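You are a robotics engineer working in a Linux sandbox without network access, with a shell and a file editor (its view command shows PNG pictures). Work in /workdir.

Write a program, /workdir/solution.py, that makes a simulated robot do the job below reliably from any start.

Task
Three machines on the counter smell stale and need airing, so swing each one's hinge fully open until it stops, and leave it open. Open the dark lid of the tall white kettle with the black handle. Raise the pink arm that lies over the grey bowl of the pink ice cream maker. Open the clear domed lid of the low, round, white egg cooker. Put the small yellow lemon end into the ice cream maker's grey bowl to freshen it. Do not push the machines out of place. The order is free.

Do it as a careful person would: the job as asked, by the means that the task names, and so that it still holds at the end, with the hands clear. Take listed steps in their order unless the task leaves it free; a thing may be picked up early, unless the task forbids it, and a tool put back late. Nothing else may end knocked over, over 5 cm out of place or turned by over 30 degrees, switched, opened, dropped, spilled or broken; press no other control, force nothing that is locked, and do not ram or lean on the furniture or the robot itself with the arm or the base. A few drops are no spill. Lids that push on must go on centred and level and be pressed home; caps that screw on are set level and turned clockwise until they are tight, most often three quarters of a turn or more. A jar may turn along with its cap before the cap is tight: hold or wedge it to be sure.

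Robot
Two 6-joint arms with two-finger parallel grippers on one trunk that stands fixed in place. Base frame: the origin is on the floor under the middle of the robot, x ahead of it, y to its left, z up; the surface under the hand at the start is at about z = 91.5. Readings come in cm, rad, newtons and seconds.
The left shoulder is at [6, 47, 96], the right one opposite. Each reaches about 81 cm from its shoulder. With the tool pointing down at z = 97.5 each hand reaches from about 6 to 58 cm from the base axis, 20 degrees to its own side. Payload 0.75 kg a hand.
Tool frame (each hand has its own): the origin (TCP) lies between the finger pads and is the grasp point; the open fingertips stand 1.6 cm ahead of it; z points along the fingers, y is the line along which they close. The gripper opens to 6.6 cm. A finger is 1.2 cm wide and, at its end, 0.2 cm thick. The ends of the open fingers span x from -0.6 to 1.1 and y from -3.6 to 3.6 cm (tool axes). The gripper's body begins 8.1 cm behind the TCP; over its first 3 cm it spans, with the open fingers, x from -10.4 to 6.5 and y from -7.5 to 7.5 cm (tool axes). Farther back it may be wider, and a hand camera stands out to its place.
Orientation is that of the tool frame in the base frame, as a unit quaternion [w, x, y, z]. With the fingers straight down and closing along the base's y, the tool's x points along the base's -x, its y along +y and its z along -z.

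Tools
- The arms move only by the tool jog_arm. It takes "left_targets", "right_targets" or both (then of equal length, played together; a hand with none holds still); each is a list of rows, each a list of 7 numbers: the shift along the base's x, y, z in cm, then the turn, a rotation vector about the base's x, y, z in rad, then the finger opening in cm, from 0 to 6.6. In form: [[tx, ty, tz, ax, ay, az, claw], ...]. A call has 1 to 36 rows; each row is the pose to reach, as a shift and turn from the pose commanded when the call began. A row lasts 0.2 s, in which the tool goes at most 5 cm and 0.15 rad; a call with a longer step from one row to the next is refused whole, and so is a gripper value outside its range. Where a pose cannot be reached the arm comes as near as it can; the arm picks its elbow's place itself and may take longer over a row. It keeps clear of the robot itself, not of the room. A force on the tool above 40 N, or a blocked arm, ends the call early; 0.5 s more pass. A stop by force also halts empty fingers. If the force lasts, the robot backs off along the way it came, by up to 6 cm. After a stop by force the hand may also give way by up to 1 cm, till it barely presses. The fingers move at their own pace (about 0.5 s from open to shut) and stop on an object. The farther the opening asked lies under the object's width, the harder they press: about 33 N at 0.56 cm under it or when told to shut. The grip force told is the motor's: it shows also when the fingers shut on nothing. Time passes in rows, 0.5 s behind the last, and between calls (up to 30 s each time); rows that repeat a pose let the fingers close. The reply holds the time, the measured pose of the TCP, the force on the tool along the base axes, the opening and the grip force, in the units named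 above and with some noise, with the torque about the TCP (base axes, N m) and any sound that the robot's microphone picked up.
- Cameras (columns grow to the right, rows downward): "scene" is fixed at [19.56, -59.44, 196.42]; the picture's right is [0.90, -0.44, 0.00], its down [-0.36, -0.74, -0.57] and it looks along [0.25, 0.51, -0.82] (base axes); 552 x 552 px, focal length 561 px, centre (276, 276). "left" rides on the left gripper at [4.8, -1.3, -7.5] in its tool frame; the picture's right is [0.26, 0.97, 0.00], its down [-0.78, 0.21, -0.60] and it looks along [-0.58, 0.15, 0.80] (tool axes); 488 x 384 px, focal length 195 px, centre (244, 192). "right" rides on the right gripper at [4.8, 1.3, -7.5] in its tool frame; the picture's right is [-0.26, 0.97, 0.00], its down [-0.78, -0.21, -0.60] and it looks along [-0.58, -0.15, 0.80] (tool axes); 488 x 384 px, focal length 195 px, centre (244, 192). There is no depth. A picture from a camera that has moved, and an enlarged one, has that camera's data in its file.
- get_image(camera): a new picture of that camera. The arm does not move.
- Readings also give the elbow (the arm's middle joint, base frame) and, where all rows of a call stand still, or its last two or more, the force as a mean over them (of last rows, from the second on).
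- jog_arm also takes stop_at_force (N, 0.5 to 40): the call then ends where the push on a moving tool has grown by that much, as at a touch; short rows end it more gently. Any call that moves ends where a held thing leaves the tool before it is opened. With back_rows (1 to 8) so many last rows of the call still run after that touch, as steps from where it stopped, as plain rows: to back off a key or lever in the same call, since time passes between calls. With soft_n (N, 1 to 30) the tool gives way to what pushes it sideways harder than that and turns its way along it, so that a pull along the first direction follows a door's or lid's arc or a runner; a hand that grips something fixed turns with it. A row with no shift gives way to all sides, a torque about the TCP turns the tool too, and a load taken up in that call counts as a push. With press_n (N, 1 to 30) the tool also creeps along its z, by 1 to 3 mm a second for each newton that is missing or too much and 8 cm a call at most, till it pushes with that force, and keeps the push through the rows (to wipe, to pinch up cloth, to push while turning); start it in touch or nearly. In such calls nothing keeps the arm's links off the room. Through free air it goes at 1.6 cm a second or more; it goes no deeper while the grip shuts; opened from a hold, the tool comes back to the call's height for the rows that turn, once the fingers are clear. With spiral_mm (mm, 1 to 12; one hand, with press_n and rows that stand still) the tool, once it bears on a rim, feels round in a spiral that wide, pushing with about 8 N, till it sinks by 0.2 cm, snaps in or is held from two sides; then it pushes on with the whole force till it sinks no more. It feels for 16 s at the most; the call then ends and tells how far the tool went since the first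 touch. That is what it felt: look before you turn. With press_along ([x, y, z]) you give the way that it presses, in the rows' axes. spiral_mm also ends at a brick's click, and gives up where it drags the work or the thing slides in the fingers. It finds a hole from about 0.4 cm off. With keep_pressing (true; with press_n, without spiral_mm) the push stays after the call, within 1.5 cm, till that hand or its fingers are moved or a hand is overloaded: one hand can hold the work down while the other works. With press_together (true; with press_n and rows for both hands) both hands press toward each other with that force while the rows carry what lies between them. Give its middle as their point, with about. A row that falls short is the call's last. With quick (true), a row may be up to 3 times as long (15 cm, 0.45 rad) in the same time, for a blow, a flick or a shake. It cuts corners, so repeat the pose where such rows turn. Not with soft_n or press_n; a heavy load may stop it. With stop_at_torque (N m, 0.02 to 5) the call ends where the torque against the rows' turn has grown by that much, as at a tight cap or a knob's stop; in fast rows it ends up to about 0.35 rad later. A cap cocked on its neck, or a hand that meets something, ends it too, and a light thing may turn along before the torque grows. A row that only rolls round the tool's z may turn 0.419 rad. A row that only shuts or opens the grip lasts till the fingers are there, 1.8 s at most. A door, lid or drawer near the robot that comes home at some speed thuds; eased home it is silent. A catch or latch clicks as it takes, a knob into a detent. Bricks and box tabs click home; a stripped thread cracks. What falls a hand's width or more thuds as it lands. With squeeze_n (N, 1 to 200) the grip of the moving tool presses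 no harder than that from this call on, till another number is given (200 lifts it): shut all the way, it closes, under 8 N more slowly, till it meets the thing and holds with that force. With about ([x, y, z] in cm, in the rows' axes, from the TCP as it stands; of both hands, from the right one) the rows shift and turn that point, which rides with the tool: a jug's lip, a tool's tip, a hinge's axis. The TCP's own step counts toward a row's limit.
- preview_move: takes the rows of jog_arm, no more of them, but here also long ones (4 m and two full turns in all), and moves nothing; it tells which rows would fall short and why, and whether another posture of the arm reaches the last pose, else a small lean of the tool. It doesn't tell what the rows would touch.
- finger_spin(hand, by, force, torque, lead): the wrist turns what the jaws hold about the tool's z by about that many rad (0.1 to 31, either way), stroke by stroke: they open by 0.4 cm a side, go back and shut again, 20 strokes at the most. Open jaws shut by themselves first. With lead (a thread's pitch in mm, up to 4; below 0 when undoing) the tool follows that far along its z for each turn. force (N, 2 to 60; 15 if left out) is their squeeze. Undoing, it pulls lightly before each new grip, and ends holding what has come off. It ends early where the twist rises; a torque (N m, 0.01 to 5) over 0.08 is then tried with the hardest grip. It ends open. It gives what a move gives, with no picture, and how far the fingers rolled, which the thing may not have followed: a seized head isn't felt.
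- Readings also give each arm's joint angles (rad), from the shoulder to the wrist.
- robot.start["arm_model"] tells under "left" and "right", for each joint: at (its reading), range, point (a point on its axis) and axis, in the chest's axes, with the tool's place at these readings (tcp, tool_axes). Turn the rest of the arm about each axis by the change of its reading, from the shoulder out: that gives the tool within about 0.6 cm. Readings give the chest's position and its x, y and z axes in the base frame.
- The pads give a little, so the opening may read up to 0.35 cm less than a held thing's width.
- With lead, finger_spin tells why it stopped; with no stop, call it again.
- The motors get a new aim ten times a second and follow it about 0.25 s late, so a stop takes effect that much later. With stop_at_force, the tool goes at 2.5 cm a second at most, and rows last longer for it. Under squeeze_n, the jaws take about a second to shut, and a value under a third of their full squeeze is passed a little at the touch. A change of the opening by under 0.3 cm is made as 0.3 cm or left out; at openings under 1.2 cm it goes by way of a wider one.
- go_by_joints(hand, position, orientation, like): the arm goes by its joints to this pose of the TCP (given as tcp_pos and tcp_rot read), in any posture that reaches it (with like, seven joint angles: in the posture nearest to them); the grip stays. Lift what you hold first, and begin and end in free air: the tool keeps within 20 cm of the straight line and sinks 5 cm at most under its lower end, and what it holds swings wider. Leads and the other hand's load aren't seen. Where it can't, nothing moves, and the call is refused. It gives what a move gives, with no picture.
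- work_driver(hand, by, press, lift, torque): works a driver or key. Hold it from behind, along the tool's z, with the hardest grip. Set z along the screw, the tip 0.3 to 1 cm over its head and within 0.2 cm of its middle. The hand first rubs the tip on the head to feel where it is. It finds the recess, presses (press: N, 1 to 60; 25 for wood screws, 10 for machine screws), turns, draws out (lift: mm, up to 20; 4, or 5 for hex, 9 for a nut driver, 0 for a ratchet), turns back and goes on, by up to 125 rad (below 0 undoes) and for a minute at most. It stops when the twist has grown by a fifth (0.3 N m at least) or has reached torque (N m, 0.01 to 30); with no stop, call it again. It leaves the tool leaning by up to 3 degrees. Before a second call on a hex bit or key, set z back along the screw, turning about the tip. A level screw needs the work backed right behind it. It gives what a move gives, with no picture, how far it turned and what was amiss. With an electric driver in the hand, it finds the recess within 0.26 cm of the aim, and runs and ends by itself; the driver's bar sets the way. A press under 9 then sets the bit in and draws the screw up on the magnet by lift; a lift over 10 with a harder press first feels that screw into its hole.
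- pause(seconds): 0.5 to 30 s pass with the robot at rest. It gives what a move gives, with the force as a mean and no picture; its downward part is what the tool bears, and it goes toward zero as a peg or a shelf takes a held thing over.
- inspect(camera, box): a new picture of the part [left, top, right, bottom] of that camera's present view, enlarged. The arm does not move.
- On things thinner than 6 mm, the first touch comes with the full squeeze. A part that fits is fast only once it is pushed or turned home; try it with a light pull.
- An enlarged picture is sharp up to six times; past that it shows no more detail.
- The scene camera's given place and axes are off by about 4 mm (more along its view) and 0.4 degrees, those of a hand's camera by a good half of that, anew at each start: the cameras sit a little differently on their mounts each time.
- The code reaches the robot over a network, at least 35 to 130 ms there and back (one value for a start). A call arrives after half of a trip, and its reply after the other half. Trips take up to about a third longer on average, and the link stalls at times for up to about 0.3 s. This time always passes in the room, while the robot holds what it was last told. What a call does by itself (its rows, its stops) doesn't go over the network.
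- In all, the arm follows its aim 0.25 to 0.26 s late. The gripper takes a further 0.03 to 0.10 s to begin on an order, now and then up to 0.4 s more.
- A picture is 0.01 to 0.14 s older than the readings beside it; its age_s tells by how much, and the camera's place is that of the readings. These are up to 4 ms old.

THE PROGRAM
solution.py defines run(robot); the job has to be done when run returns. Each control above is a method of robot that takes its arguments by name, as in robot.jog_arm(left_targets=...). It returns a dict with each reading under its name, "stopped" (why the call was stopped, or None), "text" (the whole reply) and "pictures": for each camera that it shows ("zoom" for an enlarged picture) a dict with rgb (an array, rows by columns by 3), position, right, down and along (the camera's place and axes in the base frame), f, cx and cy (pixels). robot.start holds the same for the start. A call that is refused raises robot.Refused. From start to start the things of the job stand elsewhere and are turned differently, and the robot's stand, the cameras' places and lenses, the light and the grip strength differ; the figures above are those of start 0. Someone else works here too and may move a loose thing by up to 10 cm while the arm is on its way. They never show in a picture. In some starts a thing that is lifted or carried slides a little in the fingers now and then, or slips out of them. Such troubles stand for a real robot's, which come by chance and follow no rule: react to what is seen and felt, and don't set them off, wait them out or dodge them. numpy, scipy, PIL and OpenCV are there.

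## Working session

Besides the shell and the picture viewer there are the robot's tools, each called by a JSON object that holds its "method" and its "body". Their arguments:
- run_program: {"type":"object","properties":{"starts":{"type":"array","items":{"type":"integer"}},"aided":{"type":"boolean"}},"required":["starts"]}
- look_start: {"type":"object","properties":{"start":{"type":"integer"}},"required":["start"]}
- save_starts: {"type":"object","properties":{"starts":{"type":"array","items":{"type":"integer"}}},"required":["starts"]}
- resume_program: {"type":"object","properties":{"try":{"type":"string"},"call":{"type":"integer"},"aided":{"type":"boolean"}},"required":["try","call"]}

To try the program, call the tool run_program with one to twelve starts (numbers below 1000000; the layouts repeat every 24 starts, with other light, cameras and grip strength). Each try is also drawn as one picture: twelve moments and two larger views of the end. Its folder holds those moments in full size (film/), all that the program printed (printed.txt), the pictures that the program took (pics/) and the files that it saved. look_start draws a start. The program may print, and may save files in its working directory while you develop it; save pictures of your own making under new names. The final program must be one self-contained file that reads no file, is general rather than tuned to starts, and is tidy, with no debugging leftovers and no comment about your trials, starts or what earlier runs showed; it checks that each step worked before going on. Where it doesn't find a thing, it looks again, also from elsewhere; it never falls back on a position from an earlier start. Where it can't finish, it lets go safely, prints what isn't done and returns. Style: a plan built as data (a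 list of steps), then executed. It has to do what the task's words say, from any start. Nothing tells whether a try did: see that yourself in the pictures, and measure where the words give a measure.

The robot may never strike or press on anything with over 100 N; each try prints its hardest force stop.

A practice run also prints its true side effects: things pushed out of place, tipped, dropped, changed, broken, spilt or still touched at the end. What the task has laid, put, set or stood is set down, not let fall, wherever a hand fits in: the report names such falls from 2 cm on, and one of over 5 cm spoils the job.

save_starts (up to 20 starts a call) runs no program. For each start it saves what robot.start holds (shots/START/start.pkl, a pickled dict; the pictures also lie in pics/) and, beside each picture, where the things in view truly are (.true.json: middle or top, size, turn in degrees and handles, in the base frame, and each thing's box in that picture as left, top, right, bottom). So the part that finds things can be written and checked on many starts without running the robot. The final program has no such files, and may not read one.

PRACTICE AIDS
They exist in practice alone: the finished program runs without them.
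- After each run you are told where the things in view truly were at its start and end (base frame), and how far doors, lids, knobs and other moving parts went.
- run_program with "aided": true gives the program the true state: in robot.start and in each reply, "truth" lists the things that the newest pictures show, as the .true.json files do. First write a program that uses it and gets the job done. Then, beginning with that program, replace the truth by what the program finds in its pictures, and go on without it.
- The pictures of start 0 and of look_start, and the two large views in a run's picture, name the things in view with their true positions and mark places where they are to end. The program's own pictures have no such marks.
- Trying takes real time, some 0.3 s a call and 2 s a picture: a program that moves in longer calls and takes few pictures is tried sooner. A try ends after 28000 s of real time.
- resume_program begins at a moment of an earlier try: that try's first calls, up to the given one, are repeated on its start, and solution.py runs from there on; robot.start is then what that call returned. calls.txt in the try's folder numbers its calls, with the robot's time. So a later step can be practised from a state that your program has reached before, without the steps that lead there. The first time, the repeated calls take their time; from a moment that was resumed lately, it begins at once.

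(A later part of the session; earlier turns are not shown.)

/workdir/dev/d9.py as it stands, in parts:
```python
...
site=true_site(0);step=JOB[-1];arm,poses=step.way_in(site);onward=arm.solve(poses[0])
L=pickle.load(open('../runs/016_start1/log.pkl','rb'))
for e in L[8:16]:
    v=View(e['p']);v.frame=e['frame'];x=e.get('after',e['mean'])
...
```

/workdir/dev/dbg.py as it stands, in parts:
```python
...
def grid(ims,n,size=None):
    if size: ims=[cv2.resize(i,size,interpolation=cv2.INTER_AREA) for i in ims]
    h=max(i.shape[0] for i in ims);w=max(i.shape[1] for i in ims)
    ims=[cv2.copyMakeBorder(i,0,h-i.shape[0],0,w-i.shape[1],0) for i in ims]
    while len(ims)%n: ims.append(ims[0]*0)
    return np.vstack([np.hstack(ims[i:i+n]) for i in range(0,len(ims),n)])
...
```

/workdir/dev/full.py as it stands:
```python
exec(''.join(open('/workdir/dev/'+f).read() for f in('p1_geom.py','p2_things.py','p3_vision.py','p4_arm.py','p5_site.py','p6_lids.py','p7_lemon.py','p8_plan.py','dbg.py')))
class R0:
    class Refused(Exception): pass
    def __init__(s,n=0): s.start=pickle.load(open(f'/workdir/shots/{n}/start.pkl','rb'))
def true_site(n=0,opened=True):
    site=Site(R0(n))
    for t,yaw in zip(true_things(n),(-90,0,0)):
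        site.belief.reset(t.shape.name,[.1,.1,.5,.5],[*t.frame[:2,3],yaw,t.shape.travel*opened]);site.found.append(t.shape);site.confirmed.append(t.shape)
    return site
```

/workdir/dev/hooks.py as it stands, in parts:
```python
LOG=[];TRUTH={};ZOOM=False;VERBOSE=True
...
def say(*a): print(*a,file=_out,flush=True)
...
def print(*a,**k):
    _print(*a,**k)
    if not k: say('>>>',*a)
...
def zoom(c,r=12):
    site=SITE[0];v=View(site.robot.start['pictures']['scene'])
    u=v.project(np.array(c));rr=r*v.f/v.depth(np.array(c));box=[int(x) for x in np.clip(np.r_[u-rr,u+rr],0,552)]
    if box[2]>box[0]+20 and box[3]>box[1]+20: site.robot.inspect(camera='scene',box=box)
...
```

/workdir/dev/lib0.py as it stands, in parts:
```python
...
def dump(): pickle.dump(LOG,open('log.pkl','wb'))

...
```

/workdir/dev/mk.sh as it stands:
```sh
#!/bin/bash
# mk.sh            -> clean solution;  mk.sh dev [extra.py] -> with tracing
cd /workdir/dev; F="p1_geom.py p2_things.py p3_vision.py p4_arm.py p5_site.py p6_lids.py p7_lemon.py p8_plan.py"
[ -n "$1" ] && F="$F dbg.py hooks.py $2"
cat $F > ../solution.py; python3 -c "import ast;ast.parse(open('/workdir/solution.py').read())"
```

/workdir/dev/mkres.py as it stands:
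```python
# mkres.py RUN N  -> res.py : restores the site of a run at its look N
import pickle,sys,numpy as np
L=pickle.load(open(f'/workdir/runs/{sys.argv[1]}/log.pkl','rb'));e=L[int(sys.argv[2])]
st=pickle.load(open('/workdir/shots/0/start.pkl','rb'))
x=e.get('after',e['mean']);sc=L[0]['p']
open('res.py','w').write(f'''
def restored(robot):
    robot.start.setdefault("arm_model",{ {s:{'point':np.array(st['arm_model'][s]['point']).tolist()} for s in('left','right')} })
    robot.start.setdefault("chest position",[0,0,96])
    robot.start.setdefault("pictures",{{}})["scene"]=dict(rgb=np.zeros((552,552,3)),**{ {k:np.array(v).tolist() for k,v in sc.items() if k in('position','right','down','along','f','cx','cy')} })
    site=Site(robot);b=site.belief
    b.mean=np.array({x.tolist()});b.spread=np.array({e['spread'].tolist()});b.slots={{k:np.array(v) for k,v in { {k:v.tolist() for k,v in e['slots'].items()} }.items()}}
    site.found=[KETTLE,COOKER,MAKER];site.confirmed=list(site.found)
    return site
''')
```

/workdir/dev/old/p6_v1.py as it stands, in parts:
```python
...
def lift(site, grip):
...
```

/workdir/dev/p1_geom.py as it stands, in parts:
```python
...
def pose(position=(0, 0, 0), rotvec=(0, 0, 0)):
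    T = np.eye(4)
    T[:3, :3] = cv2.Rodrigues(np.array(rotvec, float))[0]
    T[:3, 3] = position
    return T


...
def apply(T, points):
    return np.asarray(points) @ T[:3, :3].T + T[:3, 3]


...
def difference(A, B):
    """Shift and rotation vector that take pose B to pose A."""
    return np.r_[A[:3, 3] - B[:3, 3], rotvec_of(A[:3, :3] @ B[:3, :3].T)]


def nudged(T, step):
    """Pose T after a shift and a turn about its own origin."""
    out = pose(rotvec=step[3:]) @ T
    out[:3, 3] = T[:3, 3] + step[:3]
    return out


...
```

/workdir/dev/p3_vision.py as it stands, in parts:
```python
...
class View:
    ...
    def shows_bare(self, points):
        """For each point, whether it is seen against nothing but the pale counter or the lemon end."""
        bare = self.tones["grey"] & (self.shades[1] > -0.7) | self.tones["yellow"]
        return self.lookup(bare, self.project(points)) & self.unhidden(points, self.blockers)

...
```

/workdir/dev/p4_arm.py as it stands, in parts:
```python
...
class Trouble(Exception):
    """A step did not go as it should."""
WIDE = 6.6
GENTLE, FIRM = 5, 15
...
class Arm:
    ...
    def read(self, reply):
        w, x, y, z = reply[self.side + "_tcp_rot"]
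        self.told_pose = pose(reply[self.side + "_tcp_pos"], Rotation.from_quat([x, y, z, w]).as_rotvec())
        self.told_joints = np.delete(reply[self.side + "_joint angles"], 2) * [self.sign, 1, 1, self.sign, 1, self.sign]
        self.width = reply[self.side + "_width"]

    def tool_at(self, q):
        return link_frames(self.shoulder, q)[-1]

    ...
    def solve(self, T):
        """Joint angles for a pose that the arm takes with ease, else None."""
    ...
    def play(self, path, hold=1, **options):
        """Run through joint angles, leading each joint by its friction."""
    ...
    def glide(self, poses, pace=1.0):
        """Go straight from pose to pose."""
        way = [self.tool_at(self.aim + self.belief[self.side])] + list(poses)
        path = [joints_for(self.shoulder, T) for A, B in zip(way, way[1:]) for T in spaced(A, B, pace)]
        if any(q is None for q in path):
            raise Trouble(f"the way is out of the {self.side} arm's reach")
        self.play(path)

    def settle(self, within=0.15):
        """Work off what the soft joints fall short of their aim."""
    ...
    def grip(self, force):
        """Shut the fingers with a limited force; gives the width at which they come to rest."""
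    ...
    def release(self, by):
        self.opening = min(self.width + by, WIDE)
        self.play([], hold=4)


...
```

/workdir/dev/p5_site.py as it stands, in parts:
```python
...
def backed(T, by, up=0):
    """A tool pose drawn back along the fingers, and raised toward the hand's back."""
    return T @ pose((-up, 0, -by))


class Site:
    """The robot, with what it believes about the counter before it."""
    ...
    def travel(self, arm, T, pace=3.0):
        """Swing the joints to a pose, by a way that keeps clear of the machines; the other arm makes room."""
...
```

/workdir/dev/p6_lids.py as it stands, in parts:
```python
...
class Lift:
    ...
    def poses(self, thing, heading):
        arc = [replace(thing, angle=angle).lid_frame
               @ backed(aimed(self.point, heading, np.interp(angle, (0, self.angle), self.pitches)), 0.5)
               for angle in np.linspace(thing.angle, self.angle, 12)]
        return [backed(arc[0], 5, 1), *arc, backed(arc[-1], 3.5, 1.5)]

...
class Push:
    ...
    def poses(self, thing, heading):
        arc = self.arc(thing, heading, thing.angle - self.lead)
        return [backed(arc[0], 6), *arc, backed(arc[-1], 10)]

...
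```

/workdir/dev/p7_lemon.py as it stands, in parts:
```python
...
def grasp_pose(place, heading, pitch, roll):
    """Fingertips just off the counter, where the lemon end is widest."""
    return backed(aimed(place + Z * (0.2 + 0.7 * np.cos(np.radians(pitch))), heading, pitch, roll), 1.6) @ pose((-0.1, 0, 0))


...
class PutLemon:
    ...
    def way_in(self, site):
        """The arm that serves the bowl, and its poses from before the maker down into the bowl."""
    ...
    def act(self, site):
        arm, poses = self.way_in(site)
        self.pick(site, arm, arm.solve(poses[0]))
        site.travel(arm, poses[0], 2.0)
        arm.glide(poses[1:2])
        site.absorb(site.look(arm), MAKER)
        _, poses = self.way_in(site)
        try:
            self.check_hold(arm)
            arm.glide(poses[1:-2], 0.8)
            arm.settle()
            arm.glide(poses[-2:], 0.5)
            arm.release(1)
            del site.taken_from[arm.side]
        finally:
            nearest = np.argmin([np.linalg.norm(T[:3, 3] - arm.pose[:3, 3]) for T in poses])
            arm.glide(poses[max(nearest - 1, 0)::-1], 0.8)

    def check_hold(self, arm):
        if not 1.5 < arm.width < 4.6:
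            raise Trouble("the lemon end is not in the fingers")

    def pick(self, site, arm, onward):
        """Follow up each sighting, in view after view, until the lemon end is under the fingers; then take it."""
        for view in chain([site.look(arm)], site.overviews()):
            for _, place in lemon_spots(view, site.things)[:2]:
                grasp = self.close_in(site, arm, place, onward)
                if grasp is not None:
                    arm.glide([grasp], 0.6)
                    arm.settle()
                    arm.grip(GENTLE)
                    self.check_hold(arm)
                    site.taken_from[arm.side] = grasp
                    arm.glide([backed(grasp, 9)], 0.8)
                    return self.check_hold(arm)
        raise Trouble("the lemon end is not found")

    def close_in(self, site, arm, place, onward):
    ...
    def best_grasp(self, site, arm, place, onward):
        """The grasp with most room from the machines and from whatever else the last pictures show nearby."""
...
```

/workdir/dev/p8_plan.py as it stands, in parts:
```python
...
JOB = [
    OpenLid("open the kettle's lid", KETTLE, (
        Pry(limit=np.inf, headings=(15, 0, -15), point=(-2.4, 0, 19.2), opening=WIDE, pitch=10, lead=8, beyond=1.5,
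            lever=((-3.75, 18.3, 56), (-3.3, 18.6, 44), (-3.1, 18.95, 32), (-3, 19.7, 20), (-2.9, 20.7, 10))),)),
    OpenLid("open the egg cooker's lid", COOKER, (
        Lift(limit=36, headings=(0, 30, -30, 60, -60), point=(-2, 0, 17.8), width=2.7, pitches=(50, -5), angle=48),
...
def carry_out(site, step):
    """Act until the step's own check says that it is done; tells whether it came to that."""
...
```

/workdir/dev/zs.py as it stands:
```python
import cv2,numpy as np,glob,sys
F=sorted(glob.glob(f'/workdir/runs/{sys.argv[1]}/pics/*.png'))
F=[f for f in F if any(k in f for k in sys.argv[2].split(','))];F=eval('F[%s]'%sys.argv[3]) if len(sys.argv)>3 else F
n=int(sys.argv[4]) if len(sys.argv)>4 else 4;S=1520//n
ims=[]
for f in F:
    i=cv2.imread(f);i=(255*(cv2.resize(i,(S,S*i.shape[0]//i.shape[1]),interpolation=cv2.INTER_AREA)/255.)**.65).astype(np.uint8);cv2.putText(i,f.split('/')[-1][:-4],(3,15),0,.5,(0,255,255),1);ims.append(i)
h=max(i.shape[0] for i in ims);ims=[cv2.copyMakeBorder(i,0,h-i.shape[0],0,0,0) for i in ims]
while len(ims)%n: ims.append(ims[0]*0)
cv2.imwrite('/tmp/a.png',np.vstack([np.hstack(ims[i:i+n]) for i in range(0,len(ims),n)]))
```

```bash
cd /workdir/dev && cat > g6.py <<'EOF'
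exec(open('d9.py').read().split('t0=time')[0])
ims=[]
for v in list(site.recent)[-4:]:
    im=(255*(v.rgb[:,:,::-1]/255.)**.6).astype(np.uint8).copy();ims.append(im)
pts=np.array([(x,y,92.3) for y in np.arange(-35,-60,-.25) for x in np.arange(25,50,.25)])
for z in(0,3.3):
    b=np.sum([v.shows_bare(pts+(0,0,z)) for v in site.recent],axis=0).reshape(100,100)
    ims.append(cv2.cvtColor(cv2.resize((np.minimum(b,3)*80).astype(np.uint8),(384,384),interpolation=0),8))
cv2.imwrite('/tmp/a.png',grid(ims,3))
EOF
OMP_NUM_THREADS=1 python3 g6.py
```

```text
(no output)
```

View /tmp/a.png

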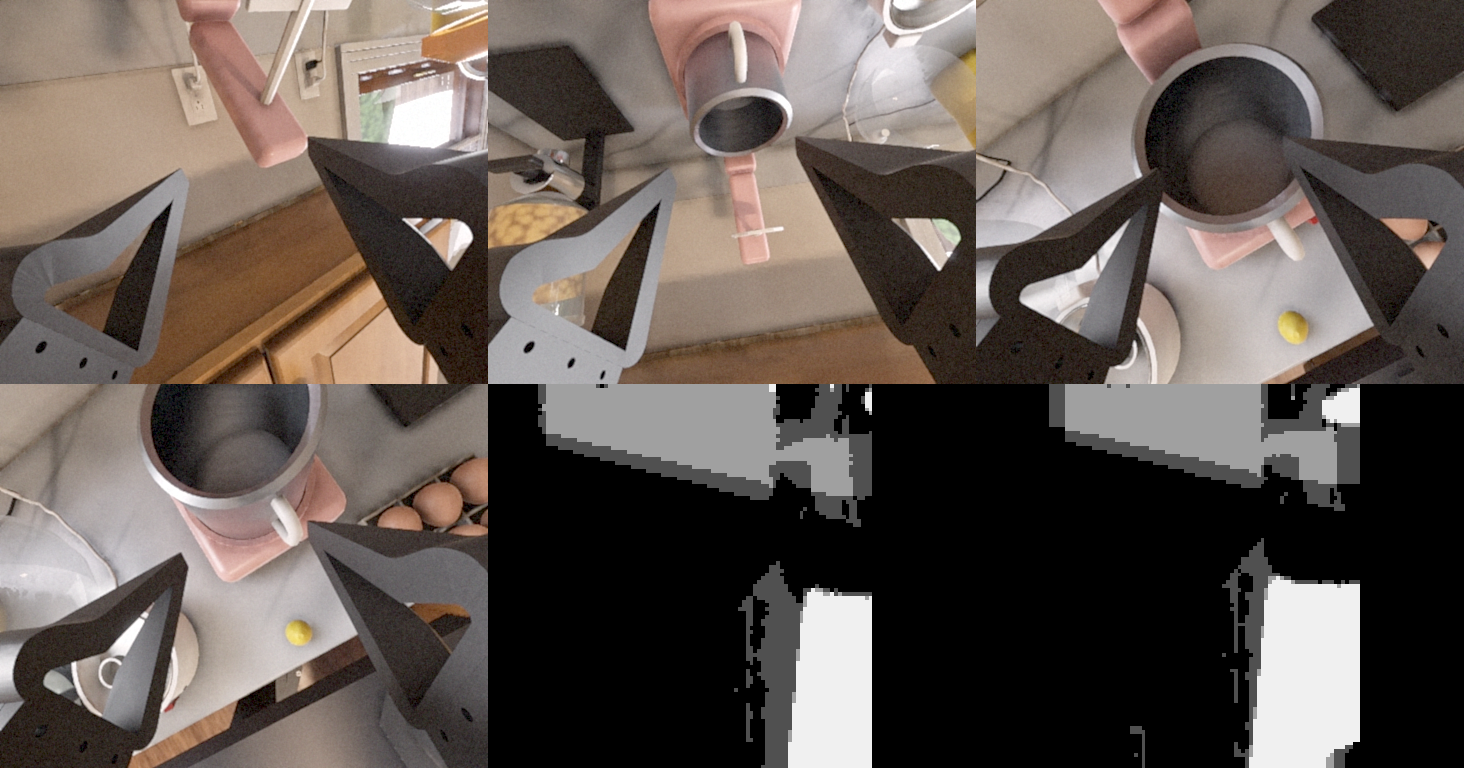

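```bash
cd /workdir/dev && sed -i 's/for e in L\[8:16\]/for e in L[9:16]+L[:1]/' d9.py && OMP_NUM_THREADS=1 python3 d9.py; python3 mkres.py 016_start1 13; cat > e8.py <<'EOF'
DROPS=[('travel',.6),('pose',0),('travel',.85),('between',.35),('pose',0)]
def run(robot):
    site=restored(robot);arm=site.arms[1];arm.parked=False;arm.opening=WIDE
    step=JOB[-1];travel=Site.travel
    def lemon(): t=TRUTH.get('lemon end',{});return {k:v for k,v in t.items() if k in('centre','middle','tilt','size','turn','up')}
    def bad_travel(self,arm,T,pace=3.0):
        if pace!=2.0 or not DROPS: return travel(self,arm,T,pace)
        kind,k=DROPS.pop(0);q=arm.joints;g=arm.solve(T)
        if kind=='travel': travel(self,arm,arm.tool_at(q+k*(g-q)),pace)
        else: travel(self,arm,T,pace)
        if kind=='between': arm.glide([nudged(T,k*difference(step.way_in(site)[1][1],T))])
        say('DROP at',arm.pose[:3,3]);arm.release(1.5);arm.opening=0;arm.play([],hold=5)
        zoom([38,-36,95],16);say('lies',lemon())
        raise Trouble('dropped on purpose')
    Site.travel=bad_travel
    try: print(carry_out(site,replace(step,attempts=8)))
    finally: pickle.dump(LOG,open('log.pkl','wb'))
EOF
./mk.sh dev "res.py e8.py"
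```

```text
           29      31      33      35      37      39      41      43      45
-24.0  90/2.8  90/2.9  90/2.9  90/2.9  90/2.6  76/2.4  90/1.8  90/1.8  90/1.6
-30.0  76/3.7  90/5.0  90/5.0  90/4.6  90/3.2  76/2.8  76/2.5       #       #
-36.0  90/5.0  90/4.4  76/2.6  76/4.2  76/2.3  62/2.8  62/1.4       #       #
-42.0  76/5.0  90/5.0  90/5.0  90/3.0  90/2.9  76/2.9  62/2.5       #       #
-43.0  90/3.7  90/5.0  76/5.0  90/2.7  76/4.9  76/2.9  62/2.7       #       #
-44.0  90/3.8  90/5.0  90/4.6  76/5.0  62/4.5  76/2.9  62/2.7       #       #
-45.0  90/EGG-0.0  90/EGG-0.3  90/EGG-0.2  90/EGG0.2  62/4.2  62/2.4  62/EGG-0.5       #       #
-46.0  90/5.0  90/EGG-0.8  76/EGG0.3  62/3.5  62/EGG-0.3  76/EGG-0.9  62/EGG-1.4       #       #
14.683305740356445
```

```bash
cd /workdir/dev && cat > g6.py <<'EOF'
exec(open('d9.py').read().split('t0=time')[0])
v=site.recent[-1];ims=[cv2.resize((255*(v.rgb[:,:,::-1]/255.)**.6).astype(np.uint8),(500,500))]
pts=np.array([(x,y,92.3) for y in np.arange(-35,-60,-.25) for x in np.arange(25,50,.25)])
for z in(0,3.3):
    b=np.sum([v.shows_bare(pts+(0,0,z)) for v in site.recent],axis=0).reshape(100,100)
    im=cv2.cvtColor(cv2.resize((np.minimum(b,2)*120).astype(np.uint8),(500,500),interpolation=0),8)
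    for p in((31,-45),(41,-45)):
        g=step.best_grasp(site,arm,np.array([*p,91.5]),onward)
        for q in apply(g,AROUND_FINGERS): cv2.circle(im,(int((q[0]-25)*20),int((-35-q[1])*20)),3,(0,0,255),-1)
    ims.append(im)
cv2.imwrite('/tmp/a.png',grid(ims,3))
EOF
OMP_NUM_THREADS=1 python3 g6.py
```

```text
(no output)
```

View /tmp/a.png

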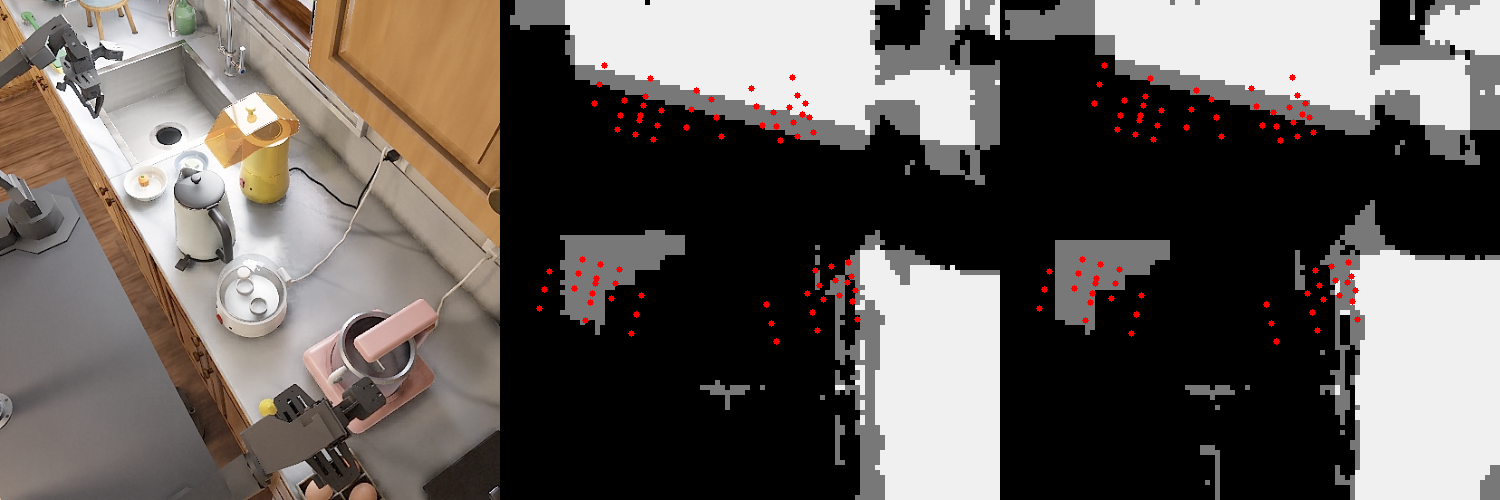

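{"method": "resume_program", "body": {"try": "016_start1", "call": 66, "aided": true}}

```text
start 1: the program ran to its end; ended at 447 s after 158 calls; force stops 0; side effects: none; picture: runs/017_start1/film.png
truly, at the start (base frame, cm): kettle lid middle [42.3, 12.2, 111.4], turned to -0.0 degrees (shut 0.0, open 82.0); ice cream maker arm middle [57.5, -38.0, 112.1], turned to -0.0 degrees (shut 0.0, open 95.0); egg cooker lid middle [41.9, -11.0, 104.7], turned to -0.0 degrees (shut 0.0, open 100.0); lemon end middle [32.5, -33.4, 92.6], turned 95.0 degrees; freezer bowl middle [52.1, -38.0, 103.0], turned -90.0 degrees; brown egg middle [32.0, -52.1, 94.1], turned 57.0 degrees; brown egg middle [38.4, -52.1, 94.1], turned 57.0 degrees; brown egg middle [32.0, -57.3, 94.1], turned 57.0 degrees; carrot end middle [36.0, 37.5, 93.5], turned 90.0 degrees; ice cream maker switch middle [43.6, -43.2, 94.9], turned to -0.0 degrees (shut 0.0, open 18.0); brown egg middle [38.4, -57.3, 94.1], turned 57.0 degrees; egg tray middle [35.5, -57.0, 92.6], turned 90.0 degrees; scrap dish middle [36.0, 35.5, 93.3], turned 90.0 degrees; brown egg middle [32.0, -62.5, 94.1], turned 57.0 degrees; brown egg middle [38.4, -62.5, 94.1], turned 57.0 degrees; ice cream dasher middle [54.0, -38.0, 103.5], turned to 0.0 degrees (shut 0.0, open 360.0)
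truly, at the end (base frame, cm): kettle lid middle [42.3, 7.1, 117.1], turned to 81.9 degrees (shut 0.0, open 82.0); ice cream maker arm middle [66.3, -38.0, 118.9], turned to 95.0 degrees (shut 0.0, open 95.0); egg cooker lid middle [57.6, -10.9, 107.1], turned to 100.0 degrees (shut 0.0, open 100.0); lemon end middle [56.4, -38.8, 100.0], turned 165.0 degrees; freezer bowl middle [52.1, -38.0, 103.0], turned -90.0 degrees; ice cream dasher middle [58.0, -38.0, 123.2], turned to 0.0 degrees (shut 0.0, open 360.0); ice cream maker switch middle [43.6, -43.2, 94.9], turned to -0.0 degrees (shut 0.0, open 18.0); ice cream maker middle [55.0, -38.0, 101.0], turned -90.0 degrees; carrot end middle [36.0, 37.5, 93.5], turned 90.0 degrees; brown egg middle [38.4, -52.1, 94.1], turned 57.0 degrees; scrap dish middle [36.0, 35.5, 93.3], turned 90.0 degrees; brown egg middle [32.0, -52.1, 94.1], turned 57.0 degrees; egg cooker middle [42.7, -11.0, 95.3], turned -89.0 degrees; brown egg middle [38.4, -57.3, 94.1], turned 57.0 degrees; egg cooker switch middle [33.3, -11.1, 94.1], turned to -0.0 degrees (shut 0.0, open 18.0); brown egg middle [32.0, -57.3, 94.1], turned 57.0 degrees
truly, parts that move: kettle lid turns from 0 (shut) to 82 (open) degrees: -0 at the start, -0 to 82 on the way, 81.9 at the end; ice cream maker arm turns from 0 (shut) to 95 (open) degrees: -0 at the start, -0 to 95 on the way, 95 at the end; egg cooker lid turns from 0 (shut) to 100 (open) degrees: -0 at the start, -0 to 100 on the way, 100 at the end; ice cream maker switch turns from 0 (shut) to 18 (open) degrees: -0 at the start, -0 to -0 on the way, -0 at the end; ice cream dasher turns from 0 (shut) to 360 (open) degrees: 0 at the start, 0 to 0 on the way, 0 at the end; popcorn popper hood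 turns from 0 (shut) to 95 (open) degrees: -0 at the start, -0 to -0 on the way, -0 at the end; popcorn popper switch turns from 0 (shut) to 18 (open) degrees: -0 at the start, -0 to -0 on the way, -0 at the end; kettle switch turns from 0 (shut) to 14 (open) degrees: -0 at the start, -0 to -0 on the way, 0 at the end
Trying to put the lemon end into the ice cream maker's bowl: dropped on purpose
Trying to put the lemon end into the ice cream maker's bowl: the right arm was stopped: stopped in row 4 (right hand): the held thing left the tool; the commanded pose is now the measured one
Trying to put the lemon end into the ice cream maker's bowl: dropped on purpose
Trying to put the lemon end into the ice cream maker's bowl: dropped on purpose
Trying to put the lemon end into the ice cream maker's bowl: dropped on purpose
Trying to put the lemon end into the ice cream maker's bowl: dropped on purpose
True
```

```bash
cd /workdir; grep -vE 'settled|look [0-9]+ right (ok|NOT)' runs/017_start1/trace.txt | cut -c1-170; cd dev; python3 zs.py 017_start1 zoom : 3
```

```text
      in bowl False
      spots 1 [(0.86, [32.33, -33.04])] [32.5, -33.4, 92.6]
      grasp (array([  28.,   -6.,  122.,    0.,   64., -167.]), array([-0., -0., -1.]), 'room 5.0')
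      spots 2 [(0.94, [32.32, -33.14])] [32.5, -33.4, 92.6]
      spots 3 [(0.96, [32.27, -33.17])] [32.5, -33.4, 92.6]
        grip right [ 32.37 -33.2   93.55] err [ 0.2  -0.    0.25] w 3.49 3.9
DROP at [ 38.47 -34.01 108.12]
        release right [ 38.47 -34.01 108.12] err [-0.05 -0.15  0.07] w 3.49
lies {'centre': [40.5, -35.0, 92.6], 'size': [4.0, 4.0, 2.2], 'tilt': 0}
>>> Trying to put the lemon end into the ice cream maker's bowl: dropped on purpose
        grip right [ 38.62 -33.86 108.37] err [0.09 0.   0.32] w 0.0 21.7
      in bowl False
      spots 5 [(0.91, [40.34, -34.62])] [40.5, -35.0, 92.6]
      grasp (array([  32.,   -6.,  127.,  -30.,   43., -114.]), array([ 0.45, -0.12, -0.88]), 'room 2.1')
      spots 6 [(0.95, [40.32, -34.66])] [40.5, -35.0, 92.6]
      spots 7 [(0.96, [40.3, -34.63])] [40.5, -35.0, 92.6]
        grip right [ 39.37 -34.38  93.57] err [-0.12  0.04  0.17] w 3.21 7.2
    ! ['stopped in row 4 (right hand): the held thing left the tool; the commanded pose is now the measured one']
>>> Trying to put the lemon end into the ice cream maker's bowl: the right arm was stopped: stopped in row 4 (right hand): the held thing left the tool; the commanded pos
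        grip right [ 38.25 -34.09  95.6 ] err [0.03 0.   0.06] w 0.0 7.1
      in bowl False
      spots 9 [(0.89, [40.38, -34.69])] [40.5, -35.1, 92.6]
      grasp (array([  31.,   -6.,  127.,  -30.,   43., -114.]), array([ 0.45, -0.12, -0.88]), 'room 2.1')
      spots 10 [(0.96, [40.37, -34.77])] [40.5, -35.1, 92.6]
      spots 11 [(0.95, [40.36, -34.73])] [40.5, -35.1, 92.6]
        grip right [ 39.66 -34.66  93.24] err [ 0.11 -0.15 -0.15] w 3.56 5.5
DROP at [ 42.23 -33.41 113.71]
        release right [ 42.23 -33.41 113.71] err [ 0.15 -0.03  0.21] w 3.56
    ! ['heard: thud, thud']
lies {'centre': [30.6, -33.4, 92.6], 'size': [4.0, 4.0, 2.2], 'tilt': 140}
>>> Trying to put the lemon end into the ice cream maker's bowl: dropped on purpose
        grip right [ 42.37 -33.36 113.93] err [0.29 0.02 0.43] w 0.0 10.4
      in bowl False
      spots 13 [(0.82, [29.39, -33.04])] [30.6, -33.4, 92.6]
      grasp (array([ 40.,  -5., 122., -11.,  72., -46.]), array([ 0.  , -0.24, -0.97]), 'room 5.0')
      spots 14 [(0.9, [30.11, -33.14])] [30.6, -33.4, 92.6]
      spots 15 [(0.86, [30.16, -32.99])] [30.6, -33.4, 92.6]
        grip right [ 30.15 -32.62  93.21] err [-0.02 -0.12 -0.19] w 3.21 4.8
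DROP at [ 40.85 -32.66 111.53]
        release right [ 40.85 -32.66 111.53] err [0.18 0.11 0.24] w 3.21
    ! ['heard: thud']
lies {'centre': [41.8, -30.8, 92.6], 'size': [4.0, 4.0, 2.2], 'tilt': 140}
>>> Trying to put the lemon end into the ice cream maker's bowl: dropped on purpose
        grip right [ 40.96 -32.67 111.88] err [0.29 0.11 0.59] w 0.0 18.2
      in bowl False
      spots 17 [(0.81, [41.84, -29.81])] [41.8, -30.8, 92.6]
      grasp (array([  37.,    1.,  118.,  -31.,   47., -109.]), array([ 0.45, -0.12, -0.88]), 'room 2.2')
      spots 18 [(0.86, [42.22, -30.05])] [41.8, -30.8, 92.6]
      spots 19 [(0.83, [41.96, -29.87])] [41.8, -30.8, 92.6]
        grip right [ 41.12 -29.63  93.4 ] err [-0.03  0.02  0.01] w 3.07 6.0
DROP at [ 44.73 -34.01 113.56]
        release right [ 44.73 -34.01 113.56] err [0.14 0.2  0.23] w 3.07
    ! ['heard: thud']
lies {'centre': [32.3, -35.7, 92.6], 'size': [4.0, 4.0, 2.2], 'tilt': 140}
>>> Trying to put the lemon end into the ice cream maker's bowl: dropped on purpose
        grip right [ 44.94 -34.09 113.67] err [0.35 0.12 0.35] w 0.0 0.0
      in bowl False
      spots 21 [(0.77, [31.44, -35.57])] [32.3, -35.7, 92.6]
      grasp (array([  24.,  -10.,  126.,   -0.,   64., -171.]), array([ 0.,  0., -1.]), 'room 5.0')
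      spots 22 [(0.82, [31.38, -35.51])] [32.3, -35.7, 92.6]
      spots 23 [(0.8, [31.3, -35.45])] [32.3, -35.7, 92.6]
        grip right [ 31.16 -35.54  93.24] err [-0.04 -0.06 -0.06] w 3.46 5.5
DROP at [ 42.26 -33.25 113.69]
        release right [ 42.26 -33.25 113.69] err [0.13 0.06 0.19] w 3.44
    ! ['heard: thud']
lies {'centre': [34.1, -36.2, 92.6], 'size': [4.0, 4.0, 2.2], 'tilt': 0}
>>> Trying to put the lemon end into the ice cream maker's bowl: dropped on purpose
        grip right [ 42.37 -33.07 113.97] err [0.24 0.24 0.47] w 0.0 25.7
      in bowl False
      spots 25 [(0.88, [33.96, -35.83])] [34.1, -36.2, 92.6]
      grasp (array([  22.,   -6.,  122.,    0.,   64., -143.]), array([-0.,  0., -1.]), 'room 3.1')
      spots 26 [(0.94, [33.98, -35.86])] [34.1, -36.2, 92.6]
      spots 27 [(0.95, [33.94, -35.86])] [34.1, -36.2, 92.6]
        grip right [ 33.81 -35.92  93.28] err [-0.04 -0.09 -0.02] w 3.71 2.8
        release right [ 55.77 -38.15 102.6 ] err [-0.01  0.07  0.1 ] w 3.72
      in bowl True
>>> True
```

View /tmp/a.png

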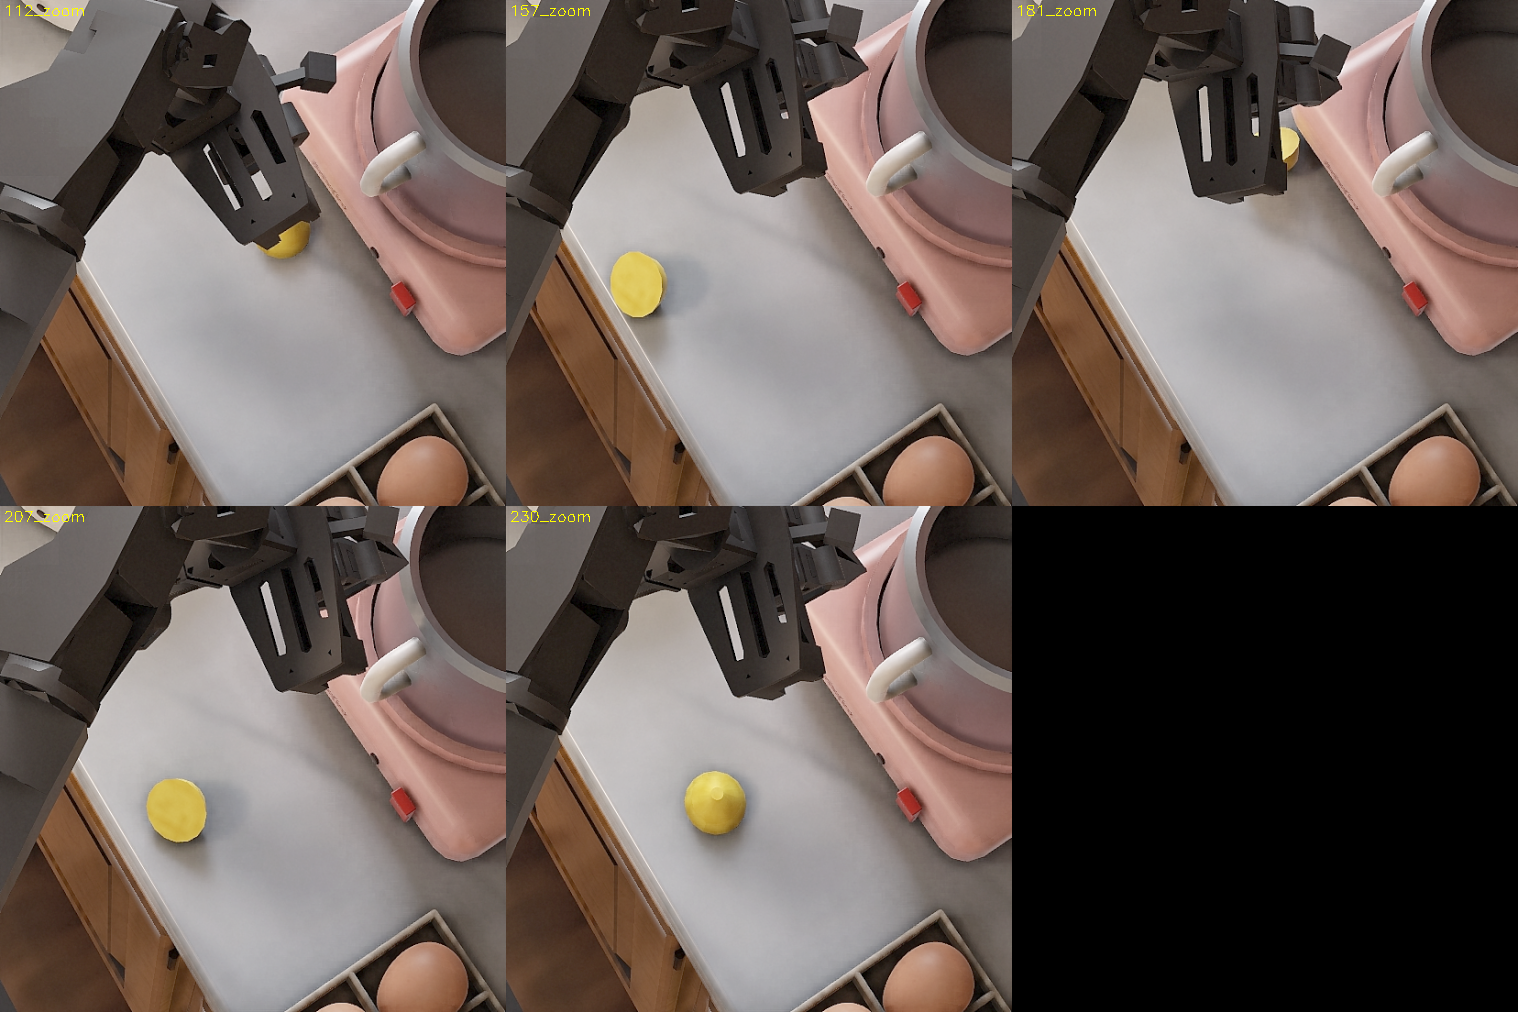

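```bash
cd /workdir/dev && cat > ed.py <<'EOF'
def sub(f,a,b):
    s=open(f).read();assert s.count(a)==1,(f,a,s.count(a));open(f,'w').write(s.replace(a,b))
EOF
python3 - <<'EOF'
exec(open('ed.py').read())
sub('p7_lemon.py','''                    arm.glide([grasp], 0.6)
                    arm.settle()
                    arm.grip(GENTLE)
                    self.check_hold(arm)
                    site.taken_from[arm.side] = grasp
                    arm.glide([backed(grasp, 9)], 0.8)
                    return self.check_hold(arm)
        raise Trouble("the lemon end is not found")
''','''                    return self.take(site, arm, grasp)
        raise Trouble("the lemon end is not found")

    def take(self, site, arm, grasp):
        """Grip and lift. A narrow grip sits too high on the sloping peel, and is made anew lower down."""
        arm.glide([grasp], 0.6)
        arm.settle()
        if 1.5 < arm.grip(GENTLE) < 3.45:
            arm.release(1.5)
            arm.glide([pose(-0.4 * Z) @ grasp], 0.2)
            arm.grip(GENTLE)
        self.check_hold(arm)
        site.taken_from[arm.side] = grasp
        arm.glide([backed(grasp, 9)], 0.8)
        self.check_hold(arm)
''')
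sub('p7_lemon.py','(0.2 + 0.7 * np.cos','(0.12 + 0.6 * np.cos')
sub('p7_lemon.py','''        self.pick(site, arm, arm.solve(poses[0]))
''','''        self.pick(site, arm, onward=arm.solve(poses[0]))
''')
EOF
grep -hB1 'grip right' ../runs/01[67]*/trace.txt | grep -A1 'settled.* 93\.' | grep -v '^--' | cut -c1-90; ./mk.sh dev
```

```text
        settled right [ 32.24 -33.12  93.39] err [ 0.04 -0.03  0.09] w 6.59
        grip right [ 32.17 -33.16  93.24] err [-0.02 -0.06 -0.06] w 3.63 3.7
        settled right [ 33.17 -34.49  93.29] err [ 0.12  0.07 -0.01] w 6.58
        grip right [ 33.3  -34.3   93.39] err [0.25 0.26 0.09] w 3.64 4.6
        settled right [ 36.8  -32.06  93.36] err [ 0.07 -0.06 -0.04] w 6.58
        grip right [ 36.96 -31.98  93.59] err [0.23 0.02 0.2 ] w 3.53 4.6
        settled right [ 35.61 -39.5   93.26] err [ 0.03 -0.04 -0.04] w 6.6
        grip right [ 35.74 -39.45  93.35] err [0.16 0.01 0.05] w 3.72 5.3
        settled right [ 32.16 -33.28  93.39] err [-0.01 -0.08  0.09] w 6.59
        grip right [ 32.37 -33.2   93.55] err [ 0.2  -0.    0.25] w 3.49 3.9
        settled right [ 39.4  -34.4   93.36] err [-0.09  0.02 -0.04] w 6.59
        grip right [ 39.37 -34.38  93.57] err [-0.12  0.04  0.17] w 3.21 7.2
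        settled right [ 39.56 -34.45  93.35] err [ 0.01  0.06 -0.05] w 6.59
        grip right [ 39.66 -34.66  93.24] err [ 0.11 -0.15 -0.15] w 3.56 5.5
        settled right [ 30.16 -32.55  93.45] err [-0.   -0.05  0.05] w 6.59
        grip right [ 30.15 -32.62  93.21] err [-0.02 -0.12 -0.19] w 3.21 4.8
        settled right [ 41.14 -29.55  93.43] err [-0.01  0.1   0.04] w 6.59
        grip right [ 41.12 -29.63  93.4 ] err [-0.03  0.02  0.01] w 3.07 6.0
        settled right [ 31.21 -35.55  93.4 ] err [ 0.01 -0.08  0.1 ] w 6.55
        grip right [ 31.16 -35.54  93.24] err [-0.04 -0.06 -0.06] w 3.46 5.5
        settled right [ 33.85 -35.91  93.39] err [ 0.   -0.07  0.09] w 6.59
        grip right [ 33.81 -35.92  93.28] err [-0.04 -0.09 -0.02] w 3.71 2.8
```

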